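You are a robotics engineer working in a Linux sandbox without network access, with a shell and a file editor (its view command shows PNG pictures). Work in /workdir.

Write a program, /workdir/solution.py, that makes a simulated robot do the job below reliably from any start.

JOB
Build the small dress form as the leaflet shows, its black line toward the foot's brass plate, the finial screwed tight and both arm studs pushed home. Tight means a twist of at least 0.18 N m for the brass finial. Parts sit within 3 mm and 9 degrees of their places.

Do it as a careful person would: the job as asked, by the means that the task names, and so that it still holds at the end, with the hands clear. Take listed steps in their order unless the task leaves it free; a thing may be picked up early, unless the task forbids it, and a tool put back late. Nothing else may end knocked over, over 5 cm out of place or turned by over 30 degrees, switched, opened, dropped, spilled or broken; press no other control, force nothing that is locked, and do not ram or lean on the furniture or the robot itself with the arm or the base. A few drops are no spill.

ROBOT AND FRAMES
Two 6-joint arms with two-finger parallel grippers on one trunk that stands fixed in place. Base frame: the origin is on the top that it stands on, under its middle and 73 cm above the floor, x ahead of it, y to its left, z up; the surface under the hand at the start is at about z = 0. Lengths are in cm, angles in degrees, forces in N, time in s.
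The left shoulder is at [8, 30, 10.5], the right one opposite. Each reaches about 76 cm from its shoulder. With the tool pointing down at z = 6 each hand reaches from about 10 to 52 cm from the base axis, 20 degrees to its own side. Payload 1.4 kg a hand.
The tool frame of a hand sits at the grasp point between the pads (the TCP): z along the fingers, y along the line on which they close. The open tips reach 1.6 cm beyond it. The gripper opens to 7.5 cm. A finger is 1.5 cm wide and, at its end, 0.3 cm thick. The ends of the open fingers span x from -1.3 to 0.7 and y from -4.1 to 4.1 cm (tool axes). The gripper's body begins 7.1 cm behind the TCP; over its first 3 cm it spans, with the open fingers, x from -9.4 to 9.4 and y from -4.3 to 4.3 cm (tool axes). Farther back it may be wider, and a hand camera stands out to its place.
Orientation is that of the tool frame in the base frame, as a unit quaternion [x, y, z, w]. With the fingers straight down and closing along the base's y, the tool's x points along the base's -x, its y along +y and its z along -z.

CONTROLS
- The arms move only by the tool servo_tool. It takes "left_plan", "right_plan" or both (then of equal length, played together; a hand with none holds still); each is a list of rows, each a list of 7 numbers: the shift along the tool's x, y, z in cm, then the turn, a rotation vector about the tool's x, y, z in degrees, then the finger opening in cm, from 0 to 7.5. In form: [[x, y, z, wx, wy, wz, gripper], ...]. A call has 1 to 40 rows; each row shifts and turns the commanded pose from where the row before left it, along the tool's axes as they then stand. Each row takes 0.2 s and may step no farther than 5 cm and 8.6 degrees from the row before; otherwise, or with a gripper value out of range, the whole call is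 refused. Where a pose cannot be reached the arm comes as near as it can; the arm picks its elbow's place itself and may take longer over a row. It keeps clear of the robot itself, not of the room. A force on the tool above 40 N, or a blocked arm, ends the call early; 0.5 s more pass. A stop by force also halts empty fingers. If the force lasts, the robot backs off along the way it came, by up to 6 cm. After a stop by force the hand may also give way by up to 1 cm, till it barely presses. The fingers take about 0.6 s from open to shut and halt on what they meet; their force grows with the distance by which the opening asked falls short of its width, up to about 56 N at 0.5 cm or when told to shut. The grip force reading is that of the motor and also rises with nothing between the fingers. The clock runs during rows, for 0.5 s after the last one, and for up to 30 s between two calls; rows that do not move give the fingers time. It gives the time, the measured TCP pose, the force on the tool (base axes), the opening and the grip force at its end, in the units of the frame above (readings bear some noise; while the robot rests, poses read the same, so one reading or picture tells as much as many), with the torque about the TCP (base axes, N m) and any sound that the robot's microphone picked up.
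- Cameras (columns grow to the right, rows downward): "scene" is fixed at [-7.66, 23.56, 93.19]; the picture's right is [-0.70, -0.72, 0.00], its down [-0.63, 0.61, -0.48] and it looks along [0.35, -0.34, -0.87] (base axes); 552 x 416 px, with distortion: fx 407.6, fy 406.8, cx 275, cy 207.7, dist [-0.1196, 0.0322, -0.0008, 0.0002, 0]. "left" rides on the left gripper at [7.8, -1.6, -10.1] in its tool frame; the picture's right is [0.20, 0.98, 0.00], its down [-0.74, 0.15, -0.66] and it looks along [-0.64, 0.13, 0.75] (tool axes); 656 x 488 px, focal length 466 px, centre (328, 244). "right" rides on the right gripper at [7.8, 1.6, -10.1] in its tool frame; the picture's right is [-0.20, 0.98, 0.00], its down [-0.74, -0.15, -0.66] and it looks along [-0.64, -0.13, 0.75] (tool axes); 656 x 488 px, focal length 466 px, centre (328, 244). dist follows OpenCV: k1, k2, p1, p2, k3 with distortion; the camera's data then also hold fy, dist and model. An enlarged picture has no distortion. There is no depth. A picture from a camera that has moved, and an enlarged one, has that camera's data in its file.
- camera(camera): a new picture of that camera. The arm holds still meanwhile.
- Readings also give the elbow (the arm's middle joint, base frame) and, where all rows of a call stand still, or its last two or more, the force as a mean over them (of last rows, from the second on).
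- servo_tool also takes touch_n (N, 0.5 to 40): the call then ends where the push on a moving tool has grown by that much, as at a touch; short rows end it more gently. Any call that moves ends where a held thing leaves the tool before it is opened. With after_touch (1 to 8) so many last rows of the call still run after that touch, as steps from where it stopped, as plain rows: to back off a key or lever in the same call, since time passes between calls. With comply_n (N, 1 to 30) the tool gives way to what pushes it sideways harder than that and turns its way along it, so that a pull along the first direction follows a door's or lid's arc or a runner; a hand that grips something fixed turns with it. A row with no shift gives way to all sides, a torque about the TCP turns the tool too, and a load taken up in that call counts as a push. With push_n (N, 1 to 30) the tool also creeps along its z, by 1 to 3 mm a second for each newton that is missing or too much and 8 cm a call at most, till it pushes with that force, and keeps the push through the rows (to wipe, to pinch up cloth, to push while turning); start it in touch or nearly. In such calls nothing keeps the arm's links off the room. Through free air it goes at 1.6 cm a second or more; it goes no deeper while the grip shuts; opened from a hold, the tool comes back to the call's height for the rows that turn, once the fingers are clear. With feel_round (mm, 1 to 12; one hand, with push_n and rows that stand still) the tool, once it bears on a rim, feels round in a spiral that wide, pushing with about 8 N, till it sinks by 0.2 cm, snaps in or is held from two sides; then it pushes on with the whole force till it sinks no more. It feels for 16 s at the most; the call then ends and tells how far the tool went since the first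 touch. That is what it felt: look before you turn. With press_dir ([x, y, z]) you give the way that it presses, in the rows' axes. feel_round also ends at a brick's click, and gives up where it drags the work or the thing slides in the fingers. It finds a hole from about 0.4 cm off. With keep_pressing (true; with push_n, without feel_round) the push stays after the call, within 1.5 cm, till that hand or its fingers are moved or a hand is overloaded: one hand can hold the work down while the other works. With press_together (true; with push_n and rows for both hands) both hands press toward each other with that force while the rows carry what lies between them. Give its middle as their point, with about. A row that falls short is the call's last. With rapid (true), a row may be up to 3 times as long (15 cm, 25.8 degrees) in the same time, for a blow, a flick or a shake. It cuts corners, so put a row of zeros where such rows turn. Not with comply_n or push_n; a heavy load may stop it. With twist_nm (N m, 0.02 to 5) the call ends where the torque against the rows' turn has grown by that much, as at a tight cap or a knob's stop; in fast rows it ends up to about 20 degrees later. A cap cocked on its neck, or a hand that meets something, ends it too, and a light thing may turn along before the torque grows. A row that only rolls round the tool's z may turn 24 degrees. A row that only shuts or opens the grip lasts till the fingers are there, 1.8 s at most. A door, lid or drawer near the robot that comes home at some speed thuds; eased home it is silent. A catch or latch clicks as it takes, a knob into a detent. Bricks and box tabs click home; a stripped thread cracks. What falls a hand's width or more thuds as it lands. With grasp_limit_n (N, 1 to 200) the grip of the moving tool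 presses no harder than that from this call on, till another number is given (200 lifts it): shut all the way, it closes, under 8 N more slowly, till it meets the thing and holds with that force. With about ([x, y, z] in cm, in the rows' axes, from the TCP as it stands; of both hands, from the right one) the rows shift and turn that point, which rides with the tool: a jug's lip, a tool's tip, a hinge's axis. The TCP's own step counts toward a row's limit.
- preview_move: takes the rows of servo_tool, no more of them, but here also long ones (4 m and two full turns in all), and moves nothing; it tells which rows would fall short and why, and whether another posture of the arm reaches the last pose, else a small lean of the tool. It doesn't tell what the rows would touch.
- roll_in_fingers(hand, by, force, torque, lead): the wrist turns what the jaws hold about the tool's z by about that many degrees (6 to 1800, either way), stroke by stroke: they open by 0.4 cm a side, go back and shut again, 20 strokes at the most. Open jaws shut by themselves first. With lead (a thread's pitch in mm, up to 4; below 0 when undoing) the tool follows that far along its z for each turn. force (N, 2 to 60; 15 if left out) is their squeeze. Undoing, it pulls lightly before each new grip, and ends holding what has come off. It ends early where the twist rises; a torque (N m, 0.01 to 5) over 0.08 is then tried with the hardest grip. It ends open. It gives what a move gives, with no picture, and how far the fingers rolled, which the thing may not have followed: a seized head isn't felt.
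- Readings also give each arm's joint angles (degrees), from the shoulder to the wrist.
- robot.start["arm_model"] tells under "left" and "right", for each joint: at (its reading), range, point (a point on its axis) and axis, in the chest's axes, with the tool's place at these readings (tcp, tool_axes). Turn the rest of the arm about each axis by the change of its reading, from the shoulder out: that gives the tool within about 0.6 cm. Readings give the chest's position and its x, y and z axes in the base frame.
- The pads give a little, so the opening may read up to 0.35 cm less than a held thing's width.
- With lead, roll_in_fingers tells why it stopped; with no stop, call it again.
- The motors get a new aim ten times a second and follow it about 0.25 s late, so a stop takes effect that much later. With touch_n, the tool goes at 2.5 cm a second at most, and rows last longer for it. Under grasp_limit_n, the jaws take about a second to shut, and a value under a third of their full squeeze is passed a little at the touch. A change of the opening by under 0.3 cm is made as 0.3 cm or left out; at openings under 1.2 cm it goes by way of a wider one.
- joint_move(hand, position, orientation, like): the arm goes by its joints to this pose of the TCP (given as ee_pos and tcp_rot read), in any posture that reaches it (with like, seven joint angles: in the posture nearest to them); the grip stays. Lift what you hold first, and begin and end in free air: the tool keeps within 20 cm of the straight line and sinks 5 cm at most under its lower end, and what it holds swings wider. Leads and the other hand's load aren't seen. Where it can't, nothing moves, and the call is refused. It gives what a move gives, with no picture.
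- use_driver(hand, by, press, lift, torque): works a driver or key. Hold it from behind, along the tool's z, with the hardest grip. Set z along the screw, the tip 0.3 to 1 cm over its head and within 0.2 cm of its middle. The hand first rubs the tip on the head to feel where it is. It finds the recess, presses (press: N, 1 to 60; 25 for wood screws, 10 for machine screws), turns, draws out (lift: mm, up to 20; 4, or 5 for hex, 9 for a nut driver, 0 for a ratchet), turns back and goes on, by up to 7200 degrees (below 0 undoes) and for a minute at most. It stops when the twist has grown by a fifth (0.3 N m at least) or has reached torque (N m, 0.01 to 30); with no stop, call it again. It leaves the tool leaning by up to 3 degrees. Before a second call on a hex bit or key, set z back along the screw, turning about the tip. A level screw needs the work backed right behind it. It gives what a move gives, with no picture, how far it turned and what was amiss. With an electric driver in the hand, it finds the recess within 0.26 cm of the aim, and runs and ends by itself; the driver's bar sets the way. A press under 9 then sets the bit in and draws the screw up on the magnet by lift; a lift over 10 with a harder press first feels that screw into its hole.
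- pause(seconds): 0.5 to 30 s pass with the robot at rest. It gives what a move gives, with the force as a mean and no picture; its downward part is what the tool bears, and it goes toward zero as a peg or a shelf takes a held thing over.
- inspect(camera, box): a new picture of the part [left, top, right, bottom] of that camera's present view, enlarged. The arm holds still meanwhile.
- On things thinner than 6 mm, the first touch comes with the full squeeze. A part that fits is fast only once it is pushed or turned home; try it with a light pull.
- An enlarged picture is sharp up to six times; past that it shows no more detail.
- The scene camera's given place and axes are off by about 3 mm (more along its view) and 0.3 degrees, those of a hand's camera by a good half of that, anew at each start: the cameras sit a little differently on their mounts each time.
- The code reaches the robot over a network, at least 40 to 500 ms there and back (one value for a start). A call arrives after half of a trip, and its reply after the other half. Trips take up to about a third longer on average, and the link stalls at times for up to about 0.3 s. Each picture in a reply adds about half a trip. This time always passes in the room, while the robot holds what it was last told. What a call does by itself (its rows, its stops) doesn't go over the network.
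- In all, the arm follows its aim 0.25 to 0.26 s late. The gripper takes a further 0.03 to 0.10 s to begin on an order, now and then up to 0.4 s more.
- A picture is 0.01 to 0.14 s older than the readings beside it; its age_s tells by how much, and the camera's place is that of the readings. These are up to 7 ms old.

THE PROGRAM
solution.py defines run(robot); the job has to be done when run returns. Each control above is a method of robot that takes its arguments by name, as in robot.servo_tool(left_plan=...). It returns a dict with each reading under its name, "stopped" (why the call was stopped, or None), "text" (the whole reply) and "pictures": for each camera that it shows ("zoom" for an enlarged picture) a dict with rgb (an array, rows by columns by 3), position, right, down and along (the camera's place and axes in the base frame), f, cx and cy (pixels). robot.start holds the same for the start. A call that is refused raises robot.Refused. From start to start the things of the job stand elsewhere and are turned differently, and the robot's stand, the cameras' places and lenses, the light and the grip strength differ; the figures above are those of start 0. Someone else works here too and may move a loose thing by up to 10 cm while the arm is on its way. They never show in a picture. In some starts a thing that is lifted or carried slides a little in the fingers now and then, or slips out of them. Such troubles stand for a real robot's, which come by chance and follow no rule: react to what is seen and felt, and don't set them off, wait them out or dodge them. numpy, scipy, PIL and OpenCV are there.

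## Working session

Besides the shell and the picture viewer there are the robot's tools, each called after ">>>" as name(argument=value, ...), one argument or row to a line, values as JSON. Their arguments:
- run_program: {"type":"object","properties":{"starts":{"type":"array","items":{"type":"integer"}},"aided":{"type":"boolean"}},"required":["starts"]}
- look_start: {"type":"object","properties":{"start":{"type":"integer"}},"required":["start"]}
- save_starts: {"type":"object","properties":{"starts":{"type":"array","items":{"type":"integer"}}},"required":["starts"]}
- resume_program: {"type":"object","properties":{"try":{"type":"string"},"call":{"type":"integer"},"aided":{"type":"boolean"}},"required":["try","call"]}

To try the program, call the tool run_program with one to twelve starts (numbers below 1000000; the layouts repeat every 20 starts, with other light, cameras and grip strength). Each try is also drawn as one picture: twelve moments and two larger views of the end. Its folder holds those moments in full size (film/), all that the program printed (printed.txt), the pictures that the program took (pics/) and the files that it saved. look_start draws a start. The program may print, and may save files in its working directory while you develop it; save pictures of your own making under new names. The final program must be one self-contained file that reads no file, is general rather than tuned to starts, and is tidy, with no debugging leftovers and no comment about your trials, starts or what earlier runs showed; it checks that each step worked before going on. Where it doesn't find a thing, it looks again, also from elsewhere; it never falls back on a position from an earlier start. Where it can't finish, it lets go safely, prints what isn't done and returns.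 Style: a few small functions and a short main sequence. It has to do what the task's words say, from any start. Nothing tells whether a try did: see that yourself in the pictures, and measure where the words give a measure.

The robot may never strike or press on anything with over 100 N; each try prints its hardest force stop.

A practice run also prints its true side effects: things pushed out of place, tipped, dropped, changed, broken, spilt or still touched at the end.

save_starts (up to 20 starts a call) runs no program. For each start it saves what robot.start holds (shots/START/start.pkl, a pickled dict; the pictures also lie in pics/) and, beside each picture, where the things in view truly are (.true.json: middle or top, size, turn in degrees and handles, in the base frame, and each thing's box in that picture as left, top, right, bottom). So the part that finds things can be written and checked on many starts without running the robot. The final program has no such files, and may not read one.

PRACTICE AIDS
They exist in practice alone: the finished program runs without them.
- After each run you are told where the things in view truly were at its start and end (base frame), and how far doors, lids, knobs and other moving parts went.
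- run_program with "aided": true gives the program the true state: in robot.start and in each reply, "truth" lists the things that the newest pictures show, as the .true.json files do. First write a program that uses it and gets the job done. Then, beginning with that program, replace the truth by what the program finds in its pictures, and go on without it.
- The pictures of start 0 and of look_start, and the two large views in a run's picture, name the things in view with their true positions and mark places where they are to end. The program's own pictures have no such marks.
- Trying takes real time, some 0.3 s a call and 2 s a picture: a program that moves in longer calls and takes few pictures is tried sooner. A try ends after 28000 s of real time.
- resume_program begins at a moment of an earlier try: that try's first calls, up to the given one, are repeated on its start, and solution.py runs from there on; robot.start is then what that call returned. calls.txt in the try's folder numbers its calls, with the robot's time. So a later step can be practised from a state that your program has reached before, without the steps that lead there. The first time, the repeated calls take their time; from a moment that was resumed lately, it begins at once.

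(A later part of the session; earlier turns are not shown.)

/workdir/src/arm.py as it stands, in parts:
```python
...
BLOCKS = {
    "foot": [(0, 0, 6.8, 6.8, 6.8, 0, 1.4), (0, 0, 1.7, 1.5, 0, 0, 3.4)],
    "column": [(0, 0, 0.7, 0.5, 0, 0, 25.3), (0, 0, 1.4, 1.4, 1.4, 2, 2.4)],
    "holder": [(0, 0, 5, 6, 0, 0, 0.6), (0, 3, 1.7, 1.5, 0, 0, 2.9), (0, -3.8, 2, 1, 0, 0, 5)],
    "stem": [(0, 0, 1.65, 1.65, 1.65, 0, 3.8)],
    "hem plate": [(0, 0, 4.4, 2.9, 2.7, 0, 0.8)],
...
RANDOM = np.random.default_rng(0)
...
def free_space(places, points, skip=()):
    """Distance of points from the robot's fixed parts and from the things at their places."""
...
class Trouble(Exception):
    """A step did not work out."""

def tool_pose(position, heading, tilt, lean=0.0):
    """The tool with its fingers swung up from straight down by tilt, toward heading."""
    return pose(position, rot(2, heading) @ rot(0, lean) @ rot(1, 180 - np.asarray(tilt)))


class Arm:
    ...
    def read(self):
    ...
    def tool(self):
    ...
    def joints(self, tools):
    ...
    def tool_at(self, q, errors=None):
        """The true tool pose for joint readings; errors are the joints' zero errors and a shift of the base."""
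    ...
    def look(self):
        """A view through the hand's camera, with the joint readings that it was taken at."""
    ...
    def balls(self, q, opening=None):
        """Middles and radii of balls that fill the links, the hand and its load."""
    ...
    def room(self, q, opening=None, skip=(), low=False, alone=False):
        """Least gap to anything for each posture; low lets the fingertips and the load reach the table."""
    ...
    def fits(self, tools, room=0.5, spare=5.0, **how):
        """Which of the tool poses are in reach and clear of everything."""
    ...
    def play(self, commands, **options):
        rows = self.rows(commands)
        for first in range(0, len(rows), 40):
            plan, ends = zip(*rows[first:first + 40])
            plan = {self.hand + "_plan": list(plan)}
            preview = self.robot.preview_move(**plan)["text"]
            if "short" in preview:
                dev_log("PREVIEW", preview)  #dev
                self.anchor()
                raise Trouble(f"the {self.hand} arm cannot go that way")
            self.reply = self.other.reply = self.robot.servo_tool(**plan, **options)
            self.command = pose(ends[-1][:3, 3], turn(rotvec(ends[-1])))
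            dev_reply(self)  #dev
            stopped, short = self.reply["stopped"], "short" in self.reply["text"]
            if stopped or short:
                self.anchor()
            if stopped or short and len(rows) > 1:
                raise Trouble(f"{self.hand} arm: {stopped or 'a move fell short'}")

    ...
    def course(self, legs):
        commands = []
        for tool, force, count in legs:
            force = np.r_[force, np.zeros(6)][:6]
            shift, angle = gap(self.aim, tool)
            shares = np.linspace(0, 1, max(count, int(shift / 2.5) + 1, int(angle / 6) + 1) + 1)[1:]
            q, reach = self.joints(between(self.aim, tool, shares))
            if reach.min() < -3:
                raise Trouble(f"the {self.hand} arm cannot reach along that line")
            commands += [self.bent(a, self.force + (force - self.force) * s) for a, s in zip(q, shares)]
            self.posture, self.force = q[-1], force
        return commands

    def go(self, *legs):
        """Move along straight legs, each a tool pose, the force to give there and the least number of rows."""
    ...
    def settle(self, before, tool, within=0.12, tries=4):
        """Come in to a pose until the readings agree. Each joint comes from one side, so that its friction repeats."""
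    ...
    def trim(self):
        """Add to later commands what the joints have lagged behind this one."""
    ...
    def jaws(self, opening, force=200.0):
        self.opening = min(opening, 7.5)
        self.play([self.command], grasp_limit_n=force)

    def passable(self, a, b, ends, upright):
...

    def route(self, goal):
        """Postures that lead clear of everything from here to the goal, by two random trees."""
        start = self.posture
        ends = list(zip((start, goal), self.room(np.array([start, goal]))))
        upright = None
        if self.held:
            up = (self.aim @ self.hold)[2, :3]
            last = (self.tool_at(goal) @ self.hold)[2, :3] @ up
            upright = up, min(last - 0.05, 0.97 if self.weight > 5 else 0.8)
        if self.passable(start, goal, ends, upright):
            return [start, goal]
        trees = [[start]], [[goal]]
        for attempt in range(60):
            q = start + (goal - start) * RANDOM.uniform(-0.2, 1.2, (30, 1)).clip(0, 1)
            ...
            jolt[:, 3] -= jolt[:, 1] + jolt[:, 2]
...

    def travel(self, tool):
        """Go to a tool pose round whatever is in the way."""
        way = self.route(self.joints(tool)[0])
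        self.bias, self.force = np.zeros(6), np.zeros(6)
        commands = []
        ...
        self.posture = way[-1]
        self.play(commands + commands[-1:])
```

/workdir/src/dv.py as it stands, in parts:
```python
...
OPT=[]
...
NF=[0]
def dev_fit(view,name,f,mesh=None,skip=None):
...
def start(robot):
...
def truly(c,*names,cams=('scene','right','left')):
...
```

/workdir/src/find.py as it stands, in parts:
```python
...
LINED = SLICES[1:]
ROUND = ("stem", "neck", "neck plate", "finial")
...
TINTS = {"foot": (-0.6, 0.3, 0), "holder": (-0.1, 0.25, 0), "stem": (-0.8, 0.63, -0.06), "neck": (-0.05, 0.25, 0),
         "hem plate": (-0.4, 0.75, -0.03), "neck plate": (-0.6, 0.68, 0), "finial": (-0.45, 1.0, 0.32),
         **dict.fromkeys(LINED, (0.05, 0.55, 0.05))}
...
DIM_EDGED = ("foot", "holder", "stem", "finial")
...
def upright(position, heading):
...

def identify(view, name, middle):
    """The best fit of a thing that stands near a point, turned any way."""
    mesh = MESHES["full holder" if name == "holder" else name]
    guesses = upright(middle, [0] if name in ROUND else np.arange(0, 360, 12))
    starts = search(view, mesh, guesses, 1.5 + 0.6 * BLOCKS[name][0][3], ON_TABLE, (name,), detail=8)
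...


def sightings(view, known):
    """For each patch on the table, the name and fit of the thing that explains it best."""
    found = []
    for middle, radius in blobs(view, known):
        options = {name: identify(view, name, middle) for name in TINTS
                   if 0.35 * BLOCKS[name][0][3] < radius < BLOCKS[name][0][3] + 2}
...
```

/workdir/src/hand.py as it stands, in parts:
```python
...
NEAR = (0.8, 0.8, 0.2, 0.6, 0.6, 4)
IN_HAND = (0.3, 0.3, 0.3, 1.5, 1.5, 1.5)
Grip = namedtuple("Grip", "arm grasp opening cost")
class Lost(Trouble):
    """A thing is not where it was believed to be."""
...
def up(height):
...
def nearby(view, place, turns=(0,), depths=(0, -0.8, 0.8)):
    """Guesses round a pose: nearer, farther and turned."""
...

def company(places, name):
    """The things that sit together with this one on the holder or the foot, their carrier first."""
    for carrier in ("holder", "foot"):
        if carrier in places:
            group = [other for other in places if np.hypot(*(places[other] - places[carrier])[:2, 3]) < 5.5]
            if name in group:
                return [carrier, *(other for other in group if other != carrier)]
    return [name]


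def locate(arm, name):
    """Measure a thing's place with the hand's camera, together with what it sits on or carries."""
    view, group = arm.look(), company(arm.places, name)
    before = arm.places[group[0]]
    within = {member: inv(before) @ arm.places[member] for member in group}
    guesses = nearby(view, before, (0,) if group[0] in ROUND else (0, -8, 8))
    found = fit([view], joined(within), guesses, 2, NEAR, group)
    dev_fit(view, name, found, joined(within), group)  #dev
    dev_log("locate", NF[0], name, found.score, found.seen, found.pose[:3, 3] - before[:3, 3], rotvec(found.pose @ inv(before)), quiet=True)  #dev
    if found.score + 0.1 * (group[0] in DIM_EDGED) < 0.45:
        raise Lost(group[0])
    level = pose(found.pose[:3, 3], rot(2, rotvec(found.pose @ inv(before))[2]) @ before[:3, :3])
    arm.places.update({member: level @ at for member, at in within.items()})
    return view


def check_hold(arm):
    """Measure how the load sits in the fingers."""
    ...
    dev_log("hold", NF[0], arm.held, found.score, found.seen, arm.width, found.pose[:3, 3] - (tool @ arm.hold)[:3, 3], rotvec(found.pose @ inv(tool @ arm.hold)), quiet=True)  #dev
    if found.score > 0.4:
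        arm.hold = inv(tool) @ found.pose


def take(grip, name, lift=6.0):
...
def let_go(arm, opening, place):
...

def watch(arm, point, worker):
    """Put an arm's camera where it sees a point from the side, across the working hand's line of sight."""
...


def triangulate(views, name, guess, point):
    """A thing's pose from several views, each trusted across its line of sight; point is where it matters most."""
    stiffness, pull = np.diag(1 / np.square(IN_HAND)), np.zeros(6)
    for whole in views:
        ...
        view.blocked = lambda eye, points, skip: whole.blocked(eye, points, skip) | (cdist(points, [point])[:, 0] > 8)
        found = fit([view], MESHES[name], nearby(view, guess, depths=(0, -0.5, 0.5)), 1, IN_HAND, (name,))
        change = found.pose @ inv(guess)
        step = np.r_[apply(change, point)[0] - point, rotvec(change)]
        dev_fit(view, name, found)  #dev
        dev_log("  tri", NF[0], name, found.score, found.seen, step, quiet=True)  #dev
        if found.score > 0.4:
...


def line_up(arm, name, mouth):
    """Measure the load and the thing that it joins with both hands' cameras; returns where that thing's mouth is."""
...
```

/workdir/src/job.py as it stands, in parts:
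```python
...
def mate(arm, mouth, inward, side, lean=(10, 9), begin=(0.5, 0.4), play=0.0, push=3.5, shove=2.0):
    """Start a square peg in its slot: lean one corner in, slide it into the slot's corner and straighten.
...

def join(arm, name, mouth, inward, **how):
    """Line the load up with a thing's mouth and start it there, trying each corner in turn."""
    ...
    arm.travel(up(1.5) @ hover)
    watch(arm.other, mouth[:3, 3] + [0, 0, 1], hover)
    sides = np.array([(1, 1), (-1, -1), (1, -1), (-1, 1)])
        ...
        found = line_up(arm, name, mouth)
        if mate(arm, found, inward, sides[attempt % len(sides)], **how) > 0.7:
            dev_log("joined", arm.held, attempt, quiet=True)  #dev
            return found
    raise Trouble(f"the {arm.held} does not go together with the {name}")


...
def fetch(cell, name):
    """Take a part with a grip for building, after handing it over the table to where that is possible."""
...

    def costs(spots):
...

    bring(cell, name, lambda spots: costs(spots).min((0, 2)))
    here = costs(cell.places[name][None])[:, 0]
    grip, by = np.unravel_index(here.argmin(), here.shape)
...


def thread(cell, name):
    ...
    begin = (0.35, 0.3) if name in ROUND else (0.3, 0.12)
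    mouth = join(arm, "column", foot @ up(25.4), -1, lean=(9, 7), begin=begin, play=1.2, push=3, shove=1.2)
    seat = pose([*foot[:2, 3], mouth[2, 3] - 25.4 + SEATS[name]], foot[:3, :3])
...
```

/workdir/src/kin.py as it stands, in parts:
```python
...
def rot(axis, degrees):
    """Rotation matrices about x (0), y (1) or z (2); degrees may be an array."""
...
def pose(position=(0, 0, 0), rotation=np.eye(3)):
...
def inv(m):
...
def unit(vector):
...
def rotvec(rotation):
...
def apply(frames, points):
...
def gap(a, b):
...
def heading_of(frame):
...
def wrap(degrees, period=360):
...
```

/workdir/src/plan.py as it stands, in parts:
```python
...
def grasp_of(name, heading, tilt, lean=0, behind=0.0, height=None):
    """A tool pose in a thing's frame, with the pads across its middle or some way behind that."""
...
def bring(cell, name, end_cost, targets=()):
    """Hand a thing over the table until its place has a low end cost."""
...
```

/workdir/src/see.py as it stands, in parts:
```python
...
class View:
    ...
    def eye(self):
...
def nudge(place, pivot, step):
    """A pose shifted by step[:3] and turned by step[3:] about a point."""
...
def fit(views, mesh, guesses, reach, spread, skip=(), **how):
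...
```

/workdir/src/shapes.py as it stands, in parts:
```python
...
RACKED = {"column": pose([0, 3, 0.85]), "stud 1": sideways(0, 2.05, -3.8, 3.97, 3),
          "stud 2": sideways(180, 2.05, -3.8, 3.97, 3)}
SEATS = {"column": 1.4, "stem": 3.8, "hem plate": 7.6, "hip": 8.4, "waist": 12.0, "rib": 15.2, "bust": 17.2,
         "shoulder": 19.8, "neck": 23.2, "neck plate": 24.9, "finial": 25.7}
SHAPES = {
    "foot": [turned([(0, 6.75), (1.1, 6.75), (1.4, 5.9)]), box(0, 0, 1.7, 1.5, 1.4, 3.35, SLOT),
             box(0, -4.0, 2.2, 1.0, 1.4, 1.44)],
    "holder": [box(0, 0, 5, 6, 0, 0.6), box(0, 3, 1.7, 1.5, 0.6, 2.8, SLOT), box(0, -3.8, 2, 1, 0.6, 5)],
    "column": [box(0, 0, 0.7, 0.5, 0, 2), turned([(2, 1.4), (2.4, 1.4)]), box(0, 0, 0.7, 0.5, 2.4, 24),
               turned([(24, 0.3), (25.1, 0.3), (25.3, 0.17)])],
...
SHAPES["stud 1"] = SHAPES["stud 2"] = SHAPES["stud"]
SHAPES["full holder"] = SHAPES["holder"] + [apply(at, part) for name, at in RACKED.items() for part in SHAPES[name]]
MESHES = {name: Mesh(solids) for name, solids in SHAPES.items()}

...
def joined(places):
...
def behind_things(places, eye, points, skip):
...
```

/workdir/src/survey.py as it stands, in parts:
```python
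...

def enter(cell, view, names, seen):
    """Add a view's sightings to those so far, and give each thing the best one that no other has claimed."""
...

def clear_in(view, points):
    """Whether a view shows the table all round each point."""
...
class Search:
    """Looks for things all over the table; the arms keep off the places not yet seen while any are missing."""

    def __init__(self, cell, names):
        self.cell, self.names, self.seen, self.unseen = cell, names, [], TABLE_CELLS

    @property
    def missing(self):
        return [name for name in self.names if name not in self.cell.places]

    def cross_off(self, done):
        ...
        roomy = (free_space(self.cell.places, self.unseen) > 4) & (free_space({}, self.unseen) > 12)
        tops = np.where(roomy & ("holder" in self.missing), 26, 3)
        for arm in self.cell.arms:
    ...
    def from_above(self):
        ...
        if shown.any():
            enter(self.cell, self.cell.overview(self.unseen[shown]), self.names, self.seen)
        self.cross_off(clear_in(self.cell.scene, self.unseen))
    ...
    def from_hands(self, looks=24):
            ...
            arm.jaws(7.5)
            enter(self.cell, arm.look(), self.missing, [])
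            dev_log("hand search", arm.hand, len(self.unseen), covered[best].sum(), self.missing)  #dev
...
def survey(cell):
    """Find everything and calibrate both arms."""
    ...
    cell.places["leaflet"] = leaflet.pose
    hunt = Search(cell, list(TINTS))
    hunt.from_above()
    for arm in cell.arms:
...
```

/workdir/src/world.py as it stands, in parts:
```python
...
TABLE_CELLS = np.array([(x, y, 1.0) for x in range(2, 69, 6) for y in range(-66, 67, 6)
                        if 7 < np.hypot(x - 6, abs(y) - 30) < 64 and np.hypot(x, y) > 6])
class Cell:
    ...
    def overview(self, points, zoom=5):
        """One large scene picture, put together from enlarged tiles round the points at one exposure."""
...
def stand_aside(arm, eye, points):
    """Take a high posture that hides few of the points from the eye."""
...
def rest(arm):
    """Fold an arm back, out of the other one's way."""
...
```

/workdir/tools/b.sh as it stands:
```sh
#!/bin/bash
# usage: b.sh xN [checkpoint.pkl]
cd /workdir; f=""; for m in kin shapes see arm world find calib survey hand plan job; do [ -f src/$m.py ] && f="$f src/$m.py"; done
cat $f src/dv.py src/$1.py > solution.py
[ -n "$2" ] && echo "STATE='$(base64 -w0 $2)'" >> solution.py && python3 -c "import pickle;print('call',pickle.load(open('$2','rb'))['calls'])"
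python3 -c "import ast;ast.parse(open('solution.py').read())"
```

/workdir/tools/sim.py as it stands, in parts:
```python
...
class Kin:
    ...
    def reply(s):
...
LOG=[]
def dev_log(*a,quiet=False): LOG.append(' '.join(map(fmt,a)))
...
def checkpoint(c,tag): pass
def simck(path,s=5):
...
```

```bash
cd /workdir; grep -E "joined|lower|^at" runs/030_start5/log.txt | cut -c1-60 | tr '\n' ';' | cut -c1-1500
python3 - <<'EOF'
import re
s=open('src/shapes.py').read()
s=s.replace('''SHAPES["full holder"] = SHAPES["holder"] + [apply(at, part) for name, at in RACKED.items() for part in SHAPES[name]]
''','')
open('src/shapes.py','w').write(s)

s=open('src/find.py').read()
s=s.replace('''def identify(view, name, middle):
    """The best fit of a thing that stands near a point, turned any way."""
    mesh = MESHES["full holder" if name == "holder" else name]
''','''def identify(view, name, mesh, middle):
    """The best fit of a thing that stands near a point, turned any way."""
''')
s=s.replace('''def sightings(view, known):''','''def sightings(view, known, meshes):''')
s=s.replace("identify(view, name, middle) for","identify(view, name, meshes[name], middle) for")
open('src/find.py','w').write(s)

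s=open('src/survey.py').read()
i=s.index('def enter');j=s.index('def clear_in')
s=s[:i]+s[j:]
s=s.replace('''    """Looks for things all over the table; the arms keep off the places not yet seen while any are missing."""

    def __init__(self, cell, names):
        self.cell, self.names, self.seen, self.unseen = cell, names, [], TABLE_CELLS

    @property
    def missing(self):
        return [name for name in self.names if name not in self.cell.places]
''','''    """Looks for things, each given with what rides on it; meanwhile the arms keep off the places not yet seen."""

    def __init__(self, cell, groups, likely=TABLE_CELLS):
        self.cell, self.groups, self.seen, self.unseen = cell, groups, [], likely
        self.meshes = {**MESHES, **{name: joined(group) for name, group in groups.items()}}

    @property
    def missing(self):
        return [name for name in self.groups if name not in self.cell.places]

    def forget(self, names):
        for member in [member for name in names for member in self.groups[name]]:
            self.cell.places.pop(member, None)

    def enter(self, view, names, seen):
        """Add a view's sightings to those so far, and give each thing the best one that no other has claimed."""
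        places = self.cell.places
        self.forget(names)
        for name, found in sightings(view, places, self.meshes):
            if found.score > 0.48 and unit(view.eye - found.pose[:3, 3])[2] > 0.42:
                seen.append((name, found))
                dev_log("seen", name, found.score, found.pose[:3, 3], quiet=True)  #dev
        for name, found in sorted(seen, key=lambda item: -item[1].score):
            if name in names and name not in places and free_space(places, found.pose[:3, 3]) > 0.5:
                place = upright(found.pose[:3, 3], heading_of(found.pose))
                places.update({member: place @ at for member, at in self.groups[name].items()})
''')
s=s.replace('''        tops = np.where(roomy & ("holder" in self.missing), 26, 3)''','''        tops = np.where(roomy & any("column" in self.groups[name] for name in self.missing), 26, 3)''')
s=s.replace("enter(self.cell, self.cell.overview(self.unseen[shown]), self.names, self.seen)","self.enter(self.cell.overview(self.unseen[shown]), self.groups, self.seen)")
s=s.replace("enter(self.cell, arm.look(), self.missing, [])","self.enter(arm.look(), self.missing, [])")
s=s.replace('''    hunt = Search(cell, list(TINTS))
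''','''    hunt = Search(cell, {name: {name: np.eye(4), **(RACKED if name == "holder" else {})} for name in TINTS})
''')
s+='''

def company(places, name):
    """The things that sit together with this one on the holder or the foot, each as it sits on the first."""
    group = [name]
    for carrier in ("holder", "foot"):
        if carrier in places:
            riders = [other for other in places if np.hypot(*(places[other] - places[carrier])[:2, 3]) < 5.8
                      and (places[other] - places[carrier])[2, 3] > 0.6]
            group = [carrier, *riders] if name in (carrier, *riders) else group
    return {member: inv(places[group[0]]) @ places[member] for member in group}


def find_again(cell, name):
    """Look for a thing that has left its place, nearby first."""
    group = company(cell.places, name)
    name = next(iter(group))
    near = TABLE_CELLS[cdist(TABLE_CELLS[:, :2], [cell.places[name][:2, 3]])[:, 0] < 16]
    hunt = Search(cell, {name: group}, near)
    for arm in cell.arms:
        stand_aside(arm, cell.scene.eye, near)
    hunt.forget([name])
    hunt.from_above()
    hunt.from_hands()
    dev_log("found again", name, cell.places[name][:3, 3])  #dev
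'''
open('src/survey.py','w').write(s)

s=open('src/hand.py').read()
i=s.index('def company');j=s.index('def check_hold')
s=s[:i]+'''def locate(arm, name):
    """Measure a thing's place with the hand's camera, together with what it sits on or carries."""
    view, group = arm.look(), company(arm.places, name)
    name = next(iter(group))
    before = arm.places[name]
    found = fit([view], joined(group), nearby(view, before, (0,) if name in ROUND else (0, -8, 8)), 2, NEAR, group)
    dev_fit(view, name, found, joined(group), group)  #dev
    dev_log("locate", NF[0], name, found.score, found.seen, found.pose[:3, 3] - before[:3, 3], rotvec(found.pose @ inv(before)), quiet=True)  #dev
    if found.score + 0.1 * (name in DIM_EDGED) < 0.45:
        raise Lost(name)
    level = pose(found.pose[:3, 3], rot(2, rotvec(found.pose @ inv(before))[2]) @ before[:3, :3])
    arm.places.update({member: level @ at for member, at in group.items()})
    return view


'''+s[j:]
i=s.index('def watch');j=s.index('def triangulate')
s=s[:i]+'''def vantage(arms, name, point, awkward=lambda sights: 0, keep_off=()):
    """Take a hand's camera to where it sees a point on a thing; returns that arm, or None if there is no such place.

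    awkward rates the directions of sight; keep_off holds tool poses that the other arm is going to take."""
    azimuth, dip, roll, distance = RANDOM.uniform((0, 10, 0, 20), (360, 60, 360, 40), (8000, 4)).T
    sights = rot(2, azimuth) @ rot(1, 90 + dip)
    cameras = pose(point - sights[:, :, 2] * distance[:, None], sights @ rot(2, roll) @ rot(0, -14))
    options, group = [], company(arms[0].places, name)
    for arm in arms:
        q, reach = arm.joints(cameras @ inv(arm.mount))
        cost = awkward(sights[:, :, 2]) + np.abs(dip - 32) / 20 + distance / 12 + np.abs(q - arm.posture).max(1) / 200
        options += [(cost[k], arm, q[k], cameras[k]) for k in np.flatnonzero((reach > 8) & (cost < 10))]
    for _, arm, q, camera in sorted(options, key=lambda option: option[0])[:400]:
        middles, radii = arm.balls(q, 7.5)
        others = [arm.other.balls(arm.other.joints(tool)[0]) for tool in keep_off]
        if (all((cdist(middles, other) - sizes - radii[:, None]).min() > 7 for other, sizes in others)
                and arm.room(q[None], 7.5, alone=True)[0] > 3
                and not behind_things(arm.places, camera[:3, 3], point[None], group)[0]):
            if not keep_off:
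                rest(arm.other)
            arm.travel(arm.tool_at(q))
            arm.jaws(7.5)
            dev_log("vantage", arm.hand, name, camera[:3, 3] - point, q, quiet=True)  #dev
            return arm
    return None


def watch(arm, name, point, worker):
    """Put an arm's camera where it looks across the working hand's line of sight."""
    along = unit(point - (worker @ arm.other.mount)[:3, 3])
    leaning = [nudge(worker, point, np.array([0, 0, 0, x, y, 0])) for x in (-10, 10) for y in (-10, 10)]
    if not vantage([arm], name, point, lambda sights: 3 * np.abs(sights @ along), leaning):
        raise Trouble(f"the {arm.hand} hand finds no place to watch from")


def find_line(cell, name):
    """Look at a slice's long side until it is clear where its black line is; returns whether it is."""
    for _ in range(4):
        place = cell.places[name]
        arm = vantage(cell.arms, name, place[:3, 3] + [0, 0, 1], lambda sights: 14 * (1 - np.abs(sights @ place[:3, 1]))**2)
        if not arm:
            break
        view = locate(arm, name)
        place = cell.places[name]
        turned = place @ pose([0, 2 * BLOCKS[name][0][1], 0], rot(2, 180))
        front_shows = apply(inv(place), view.eye)[0, 1] < 0
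        vote = line_vote(view, name, place) if front_shows else -line_vote(view, name, turned)
        dev_log("line", name, front_shows, vote, OPT[-1:] and OPT[-1][0][0], quiet=vote > 0)  #dev
        if vote > 0:
            return True
        if vote < 0:
            cell.places[name] = turned
    return False


'''+s[j:]
open('src/hand.py','w').write(s)

s=open('src/job.py').read()
s=s.replace("watch(arm.other, mouth","watch(arm.other, name, mouth")
s=s.replace('''    bring(cell, name, lambda spots: costs(spots).min((0, 2)))
''','''    for _ in range(2):
        sure = name not in LINED or find_line(cell, name)
        bring(cell, name, lambda spots: costs(spots).min((0, 2)))
        if sure:
            break
    else:
        raise Trouble(f"cannot make out the black line of the {name}")
''')
s+='''

def recover(cell, trouble):
    """Find what has been lost, so that the step can begin anew."""
    lost = [trouble.name] if isinstance(trouble, Lost) else []
    for arm in cell.arms:
        if arm.held and arm.width < 0.5:
            lost.append(arm.held)
            load = arm.tool @ arm.hold
            cell.places[arm.held] = upright(load[:3, 3], heading_of(load))
            arm.held, arm.weight = None, 0.0
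    for name in dict.fromkeys(lost):
        if name in cell.places:
            find_again(cell, name)


def persist(cell, step, *names):
    for left in reversed(range(5)):
        try:
            return step(cell, *names)
        except Trouble as trouble:
            dev_log("TROUBLE", cell.left.reply["t"], trouble)  #dev
            if not left:
                raise
            recover(cell, trouble)
'''
open('src/job.py','w').write(s)
s=open('src/arm.py').read()
s=s.replace('''        self.opening = min(opening, 7.5)
        self.play(''','''        if 0 < opening == self.opening:
            return
        self.opening = min(opening, 7.5)
        self.play(''')
open('src/arm.py','w').write(s)
EOF
cat > src/x15.py <<'EOF'
def run(robot):
    c=start(robot)
    for n in list(SEATS)[6:-1]:
        try: persist(c,thread,n)
        except Trouble as e: dev_log('TROUBLE',e,truly(c,n,'foot','column'));return
        checkpoint(c,n);dev_log(n,c.left.reply['t'],truly(c,n,'foot'))
    fetch(c,'finial')
EOF
cat >> tools/sim.py <<'EOF'
class FV: eye=np.zeros(3)
def locate(arm,name):
    v=FV();v.eye=(arm.tool@arm.mount)[:3,3];return v
def line_vote(view,name,place): return 1 if place is SIMC[-1].places[name] else -1
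SIMC=[];_sc=simcell
def simcell(T): SIMC.append(_sc(T));return SIMC[-1]
EOF
cat > /tmp/t.py <<'EOF'
exec(open('/workdir/tools/sim.py').read())
c=simck('runs/030_start5/ck_rib.pkl')
for n in list(SEATS)[6:-1]:
    t=time.time();LOG.clear()
    thread(c,n)
    print(n,round(time.time()-t,1),round(c.robot.t),[l for l in LOG if l.startswith(('move','vant'))])
fetch(c,'finial')
EOF
timeout 300 python3 -u /tmp/t.py; tools/b.sh x15 runs/030_start5/ck_rib.pkl
```

```text
joined hip 0;  lower [-0.63  0.2   2.66] [-1.14 -0.56 -1.27];  lower [-0.17  0.11  0.48] [-0.6  -0.13 -0.54];  lower [-0.1   0.22 12.54] [-0.47  0.6  -0.16];  lower [-0.15  0.2   8.48] [ 0.11  0.66 -0.24];  lower [-0.02  0.1   4.63] [-0.25 -0.04 -0.26];  lower [0.09 0.05 1.26] [-0.5  -0.5  -0.21];  lower [0.1  0.05 0.39] [-0.7  -0.59  0.04];at [-0.04 -0.   -0.15] [-0.12  0.12 -0.22] [-0.07  0.53 -0.5;joined waist 0;  lower [-0.42 -0.06  2.09] [ 0.55  2.59 -1.39];  lower [-0.08  0.04  0.16] [ 0.17  0.83 -0.81];  lower [-0.04  0.11  9.14] [-0.34  0.73 -0.21];  lower [-0.28  0.32  4.63] [ 0.5   1.37 -0.2 ];  lower [-0.26  0.27  0.68] [-0.08  0.65 -0.17];  lower [-0.45  0.12 -0.06] [-0.04  1.02 -0.32];at [-0.13  0.04 -0.05] [ 0.28  0.22 -0.24] [-0.01  0.38  0.2;at [0.09 0.01 0.06] [ 0.21  0.12 -0.09] [-0.33  1.27 -1.54 -;joined rib 0;  lower [-0.5  -0.21  7.87] [ 0.91  1.7  -1.27];  lower [-0.39  0.01  3.38] [ 0.42  1.23 -0.61];  lower [-0.07 -0.02 -0.07] [-0.14 -0.07 -0.17];
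bust 1.4 113 ['vantage left bust [-5.62 16.41 11.11] [ 8.09 20.23 91.24 65.61 30.02 81.26]', 'move bust left 1.00 1.10 inf [19.13 24.17]', 'vantage left column [-20.67  18.49  16.88] [  5.5  -61.03 119.07  64.14  64.29 -91.35]']
shoulder 1.6 226 ['vantage left shoulder [ -5.57 -16.47  10.66] [-19.73 -18.94 132.74  70.32 -32.5  -74.26]', 'move shoulder left 1.00 1.00 inf [22.98 25.49]', 'vantage left column [-18.38  19.27  14.55] [  2.97 -47.81 116.25  67.1   67.12 -65.46]']
neck 2.4 288 ['vantage left column [-19.64  20.61  11.66] [  8.03 -45.13 115.92  76.88  72.18 -40.77]']
neck plate 2.3 350 ['vantage left column [-23.93  16.74  16.86] [-31.57 -46.55  95.49  72.08  28.47 -71.83]']
call 772
```

>>> resume_program(
  try="030_start5",
  call=772,
  aided=true,
)

```text
start 5: the program ran to its end; ended at 1894 s after 591 calls; force stops 0; side effects: fm finial is still touched; picture: runs/031_start5/film.png
truly, at the start (base frame, cm): black foot middle [24.7, 0.1, 1.7], turned 162.0 degrees; column middle [36.3, -17.1, 13.5], turned -80.0 degrees; turned stem middle [29.0, -31.7, 1.9], turned -159.0 degrees; hem plate middle [32.5, 20.7, 0.4], turned 53.0 degrees; hip section middle [47.5, 38.6, 1.8], turned -56.0 degrees; waist section middle [43.4, -29.4, 1.6], turned -1.0 degrees; rib section middle [16.2, 14.5, 1.0], turned 43.0 degrees; bust section middle [44.4, 25.3, 1.3], turned -170.0 degrees; shoulder section middle [23.8, 35.7, 1.7], turned 167.0 degrees; neck section middle [10.3, -0.6, 0.9], turned 43.0 degrees; neck plate middle [25.9, -41.4, 0.4], turned 64.0 degrees; arm stud middle [29.2, -16.4, 4.0], turned 99.0 degrees; brass finial middle [39.6, -39.4, 1.4], turned 172.0 degrees; parts holder middle [33.3, -17.6, 2.5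], turned -80.0 degrees; dress form leaflet middle [63.1, 1.9, 13.3], turned -93.0 degrees
truly, at the end (base frame, cm): black foot middle [25.3, 0.6, 1.7], turned 78.0 degrees; column middle [25.3, 0.6, 14.1], turned -102.0 degrees; turned stem middle [25.3, 0.6, 5.7], turned -125.0 degrees; hem plate middle [25.2, 0.6, 8.0], turned -102.0 degrees; hip section middle [25.0, 0.6, 10.2], turned 78.0 degrees; waist section middle [25.2, 0.6, 13.6], turned 79.0 degrees; rib section middle [25.4, 0.6, 16.2], turned 79.0 degrees; bust section middle [25.7, 0.6, 18.5], turned 78.0 degrees; shoulder section middle [25.4, 0.6, 21.5], turned 78.0 degrees; neck section middle [25.3, 0.7, 24.0], turned -23.0 degrees; neck plate middle [25.2, 0.6, 25.3], turned 123.0 degrees; arm stud middle [29.6, -16.3, 4.0], turned 127.0 degrees; brass finial middle [39.6, -39.6, 6.7], turned 171.0 degrees; parts holder middle [33.7, -17.5, 2.5], turned -80.0 degrees
TROUBLE 1102.20 the bust is not where it was
found again bust [40.07 31.41  0.  ]
bust 1253.00 {'foot': ([25.2, 0.6, 1.7], 78.0, 0), 'bust': ([25.6, 0.5, 18.5], 78.0, 0)}
PREVIEW right hand would fall short: row 7, 8, 9 (row 7: the arm can't take that pose from this posture; short by 0.7 cm and 1.0 degrees; another posture of the arm reaches the last pose)
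TROUBLE 1308.60 the right arm cannot go that way
shoulder 1395.70 {'foot': ([25.3, 0.6, 1.7], 78.0, 0), 'shoulder': ([25.4, 0.5, 21.5], 78.0, 0)}
neck 1474.70 {'foot': ([25.3, 0.6, 1.7], 78.0, 0), 'neck': ([25.2, 0.5, 24.0], -27.0, 0)}
TROUBLE 1515.30 the column is not where it was
found again foot [26.02  0.89 -0.  ]
TROUBLE 1786.50 the neck plate does not go together with the column
neck plate 1867.50 {'foot': ([25.3, 0.6, 1.7], 78.0, 0), 'neck plate': ([25.4, 0.5, 25.3], 123.0, 0)}
```

```bash
cd /workdir; grep -E "^line|^joined" runs/031_start5/log.txt | tr '\n' ';'; echo; grep -B7 "^PREVIEW" runs/031_start5/log.txt | cut -c1-120 | head -7; sed -n '/took neck plate/,$p' runs/031_start5/log.txt | grep -v settle | cut -c1-90 | sed -n '1,48p'
```

```text
line bust True 1 0.78;joined bust 0;line shoulder False 1 -0.03;line shoulder False 1 -0.05;joined shoulder 0;joined neck 0;joined neck plate 2;
   settle 0.36 0.67
   settle 0.04 0.43
   settle 0.08 0.55
at [0.03 0.   0.08] [-0.34 -0.22 -0.38] [-0.19 -0.14  0.9  -0.84 -0.4  -0.72]
shut shoulder 4.91
hold 14 shoulder 0.75 0.97 4.91 [-0.16 -0.04  0.02] [0.51 1.13 0.08]
locate 15 shoulder 0.78 0.95 [ 0.18  0.1  -0.  ] [ 0.27  0.8  -0.21]
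CK took neck plate 1056 1500.70
vantage left column [-22.8   17.26  14.53] [-41.62 -35.05  84.02  78.61  18.63 -49.91]
join neck plate [18.17 41.61  6.58 49.25]
  tri 31 neck plate 0.85 0.87 [-0.08  0.04  0.02 -0.14  0.12 -0.  ]
  tri 32 neck plate 0.61 0.77 [ 0.07 -0.2  -0.7   0.78  1.25 -0.02]
  tri 33 column 0.39 0.19 [-0.08 -0.09  0.17 -0.16 -0.71  0.09]
  tri 34 column 0.39 0.13 [-0.2   0.24 -0.36 -1.08  0.45  0.22]
TROUBLE 1515.30 the column is not where it was
seen foot 0.57 [26.02  0.89 -0.04]
found again foot [26.02  0.89 -0.  ]
vantage left column [-24.37  12.09   8.04] [-87.96 -63.56 127.62  42.64 -33.39 -94.29]
join neck plate [17.74 41.27  6.55 48.76]
  tri 35 neck plate 0.85 0.86 [ 0.14 -0.04  0.26 -0.01  0.01 -0.03]
  tri 36 neck plate 0.61 0.72 [ 0.24 -0.38 -0.33  0.95  0.39 -0.01]
  tri 37 column 0.40 0.19 [ 0.73  0.18 -0.02  0.05 -0.27  0.47]
  tri 38 column 0.46 0.12 [ 0.16 -0.03 -0.31  0.18 -1.04 -0.23]
  mate [-0.31  0.17 -0.21] [-9.07 -6.78  0.2 ]
  mate [ 0.72 -0.87 -0.4 ] [-7.92 -6.46 -0.03]
  mate [ 0.76 -0.88 -0.41] [-8.12 -6.37 -0.19]
  mate [ 0.4  -0.37 -0.58] [-0.83 -1.69 -0.32]
  tri 39 neck plate 0.82 0.86 [ 0.08  0.13  0.28 -1.59  0.88 -0.03]
  tri 40 neck plate 0.60 0.68 [ 0.32 -0.29 -0.3  -0.47  1.22  0.03]
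  tri 41 column 0.37 0.19 [ 0.45  0.18  0.08  0.04 -0.66 -0.27]
  tri 42 column 0.51 0.12 [ 0.28 -0.08 -0.35  0.48 -1.33  0.07]
  mate [-0.44 -0.2   0.11] [ 8.85 -7.57 -0.02]
  mate [0.78 0.69 0.01] [ 7.38 -7.14 -1.45]
  mate [ 0.79  0.58 -0.17] [ 6.68 -6.98 -2.61]
  mate [ 0.56 -0.05 -0.42] [-0.9  -2.3  -0.41]
  tri 43 neck plate 0.80 0.88 [ 0.1   0.13  0.25 -1.24  0.39 -0.02]
  tri 44 neck plate 0.58 0.69 [ 0.22 -0.18 -0.33 -0.16  0.68  0.09]
  tri 45 column 0.39 0.18 [-0.13  0.1   0.06 -0.28 -0.73  0.22]
  tri 46 column 0.53 0.11 [ 0.02 -0.22 -0.54  0.2  -1.48  0.08]
  mate [0.54 0.29 0.21] [-9.45  6.48  0.25]
  mate [-0.83 -1.47 -0.01] [-8.94  5.77  0.3 ]
  mate [-0.84 -1.49 -0.  ] [-9.19  5.3   0.  ]
  mate [ 0.39 -0.43 -0.24] [-0.96 -2.75 -0.09]
  tri 47 neck plate 0.82 0.87 [ 0.13  0.12  0.2  -0.64  0.22 -0.01]
  tri 48 neck plate 0.59 0.69 [ 0.33 -0.21 -0.39  0.17  0.44  0.02]
  tri 49 column 0.37 0.19 [ 0.44  0.18  0.1   0.01 -0.53 -0.08]
  tri 50 column 0.44 0.12 [ 0.18 -0.1  -0.28  0.87 -1.06  0.1 ]
  mate [ 0.23 -0.28  0.06] [ 8.61  6.82 -0.26]
  mate [-0.88  0.6  -0.05] [ 7.06  5.27 -0.42]
  mate [-0.93  0.39 -0.17] [ 6.09  5.65 -1.61]
  mate [-0.24  0.13 -0.53] [-0.81 -1.49 -1.04]
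  tri 51 neck plate 0.82 0.86 [ 0.12  0.1   0.25 -0.86  0.2  -0.01]
  tri 52 neck plate 0.61 0.70 [ 0.33 -0.23 -0.36  0.    0.47  0.  ]
  tri 53 column 0.38 0.17 [-0.09  0.35 -0.    0.16 -0.05 -0.2 ]
  tri 54 column 0.52 0.12 [ 0.11 -0.2  -0.54  0.37 -1.34  0.06]
```

```bash
cd /workdir
python3 - <<'EOF'
s=open('src/hand.py').read()
s=s.replace('''def triangulate(views, name, guess, point):
    """A thing's pose from several views, each trusted across its line of sight; point is where it matters most."""
''','''def triangulate(views, places, point):
    """How some things have moved together, from several views, each trusted across its line of sight to a point."""
    mesh, guess = joined({name: pose(-point) @ place for name, place in places.items()}), pose(point)
''')
s=s.replace("found = fit([view], MESHES[name], nearby(view, guess, depths=(0, -0.5, 0.5)), 1, IN_HAND, (name,))","found = fit([view], mesh, nearby(view, guess, depths=(0, -0.7, 0.7)), 1.6, IN_HAND, places)")
s=s.replace('''        change = found.pose @ inv(guess)
        step = np.r_[apply(change, point)[0] - point, rotvec(change)]
        dev_fit(view, name, found)  #dev
        dev_log("  tri", NF[0], name, found''','''        step = np.r_[found.pose[:3, 3] - point, rotvec(found.pose)]
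        dev_fit(view, next(iter(places)), found, mesh, places)  #dev
        dev_log("  tri", NF[0], next(iter(places)), found''')
s=s.replace('''        if found.score > 0.4:
            along''','''        if found.score > 0.36:
            along''')
s=s.replace('''        raise Lost(name)
    return nudge(guess, point, np.linalg.solve(stiffness, pull))''','''        raise Lost(next(iter(places)))
    return nudge(np.eye(4), point, np.linalg.solve(stiffness, pull))''')
i=s.index('def line_up')
s=s[:i]+'''def stack(places):
    """The column with what is on it, or the bare foot."""
    return {name: places[name] for name in list(company(places, "foot"))[1:] or ["foot"]}


def line_up(arm, mouth):
    """Measure the load and the form with both hands' cameras; returns where a mouth on the form really is."""
    views, load = [arm.look(), arm.other.look()], arm.tool @ arm.hold
    arm.hold = inv(arm.tool) @ triangulate(views, {arm.held: load}, load[:3, 3]) @ load
    return triangulate(views, stack(arm.places), mouth[:3, 3]) @ mouth
'''
s=s.replace("def watch(arm, name, point, worker)","def watch(arm, point, worker)").replace("vantage([arm], name, point, lambda","vantage([arm], \"foot\", point, lambda")
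s=s.replace("IN_HAND = (0.3, 0.3, 0.3,","IN_HAND = (0.5, 0.5, 0.3,")
open('src/hand.py','w').write(s)
s=open('src/job.py').read()
s=s.replace("def join(arm, name, mouth","def join(arm, mouth").replace("watch(arm.other, name,","watch(arm.other,").replace("line_up(arm, name, mouth)","line_up(arm, mouth)").replace('join(arm, "column", foot','join(arm, foot').replace("does not go together with the {name}","does not go on")
s=s.replace('''        if mate(arm, found, inward, sides[attempt % len(sides)], **how) > 0.7:
''','''        started = mate(arm, found, inward, sides[attempt % len(sides)], **how) > 0.7
        if arm.held == "neck plate":
            found = line_up(arm, mouth)
            started = (found - arm.tool @ arm.hold)[2, 3] > 0.27
            dev_log("plate depth", (found - arm.tool @ arm.hold)[2, 3], quiet=True)  #dev
        if started:
''')
open('src/job.py','w').write(s)
s=open('src/arm.py').read()
s=s.replace('''def tool_pose(''','''class OutOfReach(Trouble):
    """A move was not begun because the arm could not follow it."""


def tool_pose(''')
s=s.replace('raise Trouble(f"the {self.hand} arm cannot go that way")','raise OutOfReach(f"the {self.hand} arm cannot go that way")')
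s=s.replace('raise Trouble(f"the {self.hand} arm cannot reach along','raise OutOfReach(f"the {self.hand} arm cannot reach along')
s=s.replace("def route(self, goal):","def route(self, goal, direct):").replace("        if self.passable(start, goal, ends, upright):","        if direct and self.passable(start, goal, ends, upright):")
s=s.replace('''    def travel(self, tool):
        """Go to a tool pose round whatever is in the way."""
        way = self.route(self.joints(tool)[0])
''','''    def travel(self, tool, tries=3):
        """Go to a tool pose round whatever is in the way."""
        way = self.route(self.joints(tool)[0], tries == 3)
''')
s=s.replace('''        self.play(commands + commands[-1:])
''','''        try:
            self.play(commands + commands[-1:])
        except OutOfReach:
            dev_log("way", np.array(way))  #dev
            if tries == 1:
                raise
            self.travel(tool, tries - 1)
''')
open('src/arm.py','w').write(s)
EOF
cat > src/x15.py <<'EOF'
def run(robot):
    c=start(robot);a=fetch(c,'finial');tip0=c.places['foot']@up(26.7);hover=tip0@up(.8)@inv(a.hold)
    a.travel(up(1.5)@hover);watch(a.other,tip0[:3,3],hover);a.go((hover,0,5));tip=line_up(a,tip0);c.tip=tip;checkpoint(c,'hover')
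    A=np.arange(-90,91,10);print(a.hand,a.joints(tip@pose(rotation=rot(2,A))@inv(a.hold))[1].round())
    def at(z,y=0): return tip@pose([0,0,z],rot(2,y))@inv(a.hold)
    def say(t):
        r=a.reply;P=inv(tip)@a.tool@a.hold;T=truly(c,'finial','neck plate','foot',cams=('left','scene'));dev_log(t,P[:3,3],rotvec(P),'M',r['right_moment'][2],T.get('finial'),T.get('neck plate'),T.get('foot',[0,0])[1])
    a.settle(at(1.3,25),at(.35,25),.1);say('above')
    a.go((at(-.2,25),0,4),(at(-.2,25),(0,0,-3),3));say('down');print({k:v for k,v in RAW['finial'].items() if k!='box'})
    for y in(5,-15,-35): a.go((at(-.3,y),(0,0,-3),6));say(y)
    line_up(a,tip0)
    a.go((at(.5,-35),(0,0,2),5));say('pull');line_up(a,tip0)
    a.go((at(-.3,-35),(0,0,-2),5));say('down');checkpoint(c,'on')
EOF
tools/b.sh x15 runs/031_start5/ck_took_finial.pkl
```

```text
call 1363
```

>>> resume_program(
  try="031_start5",
  call=1363,
  aided=true,
)

```text
start 5: the program ran to its end; ended at 1940 s after 40 calls; force stops 0; side effects: fm finial is still touched; picture: runs/032_start5/film.png
truly, at the start (base frame, cm): black foot middle [24.7, 0.1, 1.7], turned 162.0 degrees; column middle [36.3, -17.1, 13.5], turned -80.0 degrees; turned stem middle [29.0, -31.7, 1.9], turned -159.0 degrees; hem plate middle [32.5, 20.7, 0.4], turned 53.0 degrees; hip section middle [47.5, 38.6, 1.8], turned -56.0 degrees; waist section middle [43.4, -29.4, 1.6], turned -1.0 degrees; rib section middle [16.2, 14.5, 1.0], turned 43.0 degrees; bust section middle [44.4, 25.3, 1.3], turned -170.0 degrees; shoulder section middle [23.8, 35.7, 1.7], turned 167.0 degrees; neck section middle [10.3, -0.6, 0.9], turned 43.0 degrees; neck plate middle [25.9, -41.4, 0.4], turned 64.0 degrees;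 arm stud middle [29.2, -16.4, 4.0], turned 99.0 degrees; brass finial middle [39.6, -39.4, 1.4], turned 172.0 degrees; parts holder middle [33.3, -17.6, 2.5], turned -80.0 degrees; dress form leaflet middle [63.1, 1.9, 13.3], turned -93.0 degrees
truly, at the end (base frame, cm): black foot middle [25.3, 0.6, 1.7], turned 78.0 degrees; column middle [25.1, 0.5, 14.2], turned -103.0 degrees; turned stem middle [25.3, 0.5, 5.7], turned -126.0 degrees; hem plate middle [25.2, 0.5, 8.0], turned -103.0 degrees; hip section middle [25.0, 0.6, 10.2], turned 77.0 degrees; waist section middle [25.1, 0.5, 13.6], turned 78.0 degrees; rib section middle [25.3, 0.5, 16.2], turned 78.0 degrees; bust section middle [25.5, 0.4, 18.5], turned 77.0 degrees; shoulder section middle [25.2, 0.5, 21.5], turned 77.0 degrees; neck section middle [25.0, 0.5, 24.0], turned -24.0 degrees; neck plate middle [25.0, 0.4, 25.3], turned 121.0 degrees; brass finial middle [24.9, 0.4, 27.6], turned -151.0 degrees; parts holder middle [33.7, -17.5, 2.5], turned -80.0 degrees; dress form leaflet middle [63.1, 1.9, 13.3], turned -93.0 degrees
right [-27.  -9.   4.  14.  21.  26.  29.  29.  28.  25.  20.  12.   1. -13. -37. -44. -51. -57. -61.]
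above [0.04 0.01 0.31] [-0.42  0.36 24.66] M 0.04 ([25.3, 0.8, 28.3], -91.0, 2) ([25.2, 0.6, 25.3], 123.0, 0) 78.00
down [-0.2   0.14 -0.42] [-0.07  0.55 24.64] M 0.03 ([25.0, 0.6, 27.6], -91.0, 1) ([25.1, 0.6, 25.3], 123.0, 1) 78.00
{'name': 'brass finial', 'centre': [25.0, 0.6, 27.6], 'size': [2.7, 2.7, 2.7], 'yaw': -91.0, 'tilt': 1, 'foot_top_z': [26.2, 29.0]}
5 [-0.21  0.1  -0.47] [0.05 0.28 4.63] M 0.07 ([25.1, 0.5, 27.6], -111.0, 0) ([25.2, 0.4, 25.3], 122.0, 0) 78.00
-15 [-0.25  0.11 -0.45] [ -0.24  -0.07 -14.68] M 0.09 ([25.0, 0.4, 27.6], -130.0, 1) ([25.1, 0.4, 25.3], 122.0, 1) 78.00
-35 [-0.34  0.1  -0.44] [ -0.31  -0.3  -34.94] M 0.08 ([25.0, 0.2, 27.6], -151.0, 1) ([25.1, 0.2, 25.3], 121.0, 1) 78.00
pull [-0.2   0.18 -0.18] [ -0.04   0.05 -35.29] M 0.05 ([25.0, 0.5, 27.7], -151.0, 1) ([25.1, 0.5, 25.4], 121.0, 1) 78.00
down [-0.32  0.24 -0.47] [ -0.14   0.13 -35.2 ] M 0.05 ([24.9, 0.4, 27.6], -151.0, 1) ([25.0, 0.4, 25.3], 121.0, 1) 78.00
```

```bash
cd /workdir
cat > src/x15.py <<'EOF'
def run(robot):
    c=start(robot);a=c.right;F=c.places['foot']
    def say(t):
        T=truly(c,'finial','neck plate','foot',cams=('scene','right'));f=T.get('finial');dev_log(t,'lag',rotvec(a.tool@inv(a.aim))[2],'M',a.reply['right_moment'][2],a.width,f and (f[0][2],f[1],f[2]),T.get('neck plate',[0,0])[1],T.get('foot',[0,0])[1]);return f and f[1]
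    let_go(a,5.5,F@up(26.2));rest(a.other)
    H=np.arange(-180,180,5);G=np.array([grasp_of('finial',h,62,height=2.3) for h in H]);ok=a.fits(c.places['finial']@G,spare=12,skip=tuple(SEATS),opening=5.5);H=H[ok];print(H[0],H[-1],len(H));H=H[::-1];G=G[ok][::-1]
    def orbit(P,G,F=0,n=1): a.go(*[(P@g,F,n) for g in G])
    P=c.places['finial'];k=np.argmin(gap(a.aim,P@G)[1]);orbit(P,G[k:]);last=None
    for s in range(24):
        v=a.look();orbit(P,G[::-1]);p=c.places['finial'];M=triangulate([v,a.look()],{'finial':p},p[:3,3]);P=pose((M@p)[:3,3],F[:3,:3]);c.places['finial']=up(P[2,3]-p[2,3])@p
        a.go((P@G[0],0,3));a.trim();a.go((P@G[0],0,2));a.jaws(0,8);orbit(P,G);y=say(f'{s} z{P[2,3]:.2f}');a.jaws(5.5)
        if last is not None and y is not None and abs(wrap(y-last))<20: break
        last=y
    orbit(P,G[::-1][:len(G)//2+3]);checkpoint(c,'snug');T=a.aim;a.jaws(0)
    for k in range(1,14): a.go((nudge(T,P[:3,3],np.array([0,0,0,0,0,-1.5*k])),0,3));say(k)
EOF
tools/b.sh x15 runs/032_start5/ck_on.pkl
```

```text
call 1403
```

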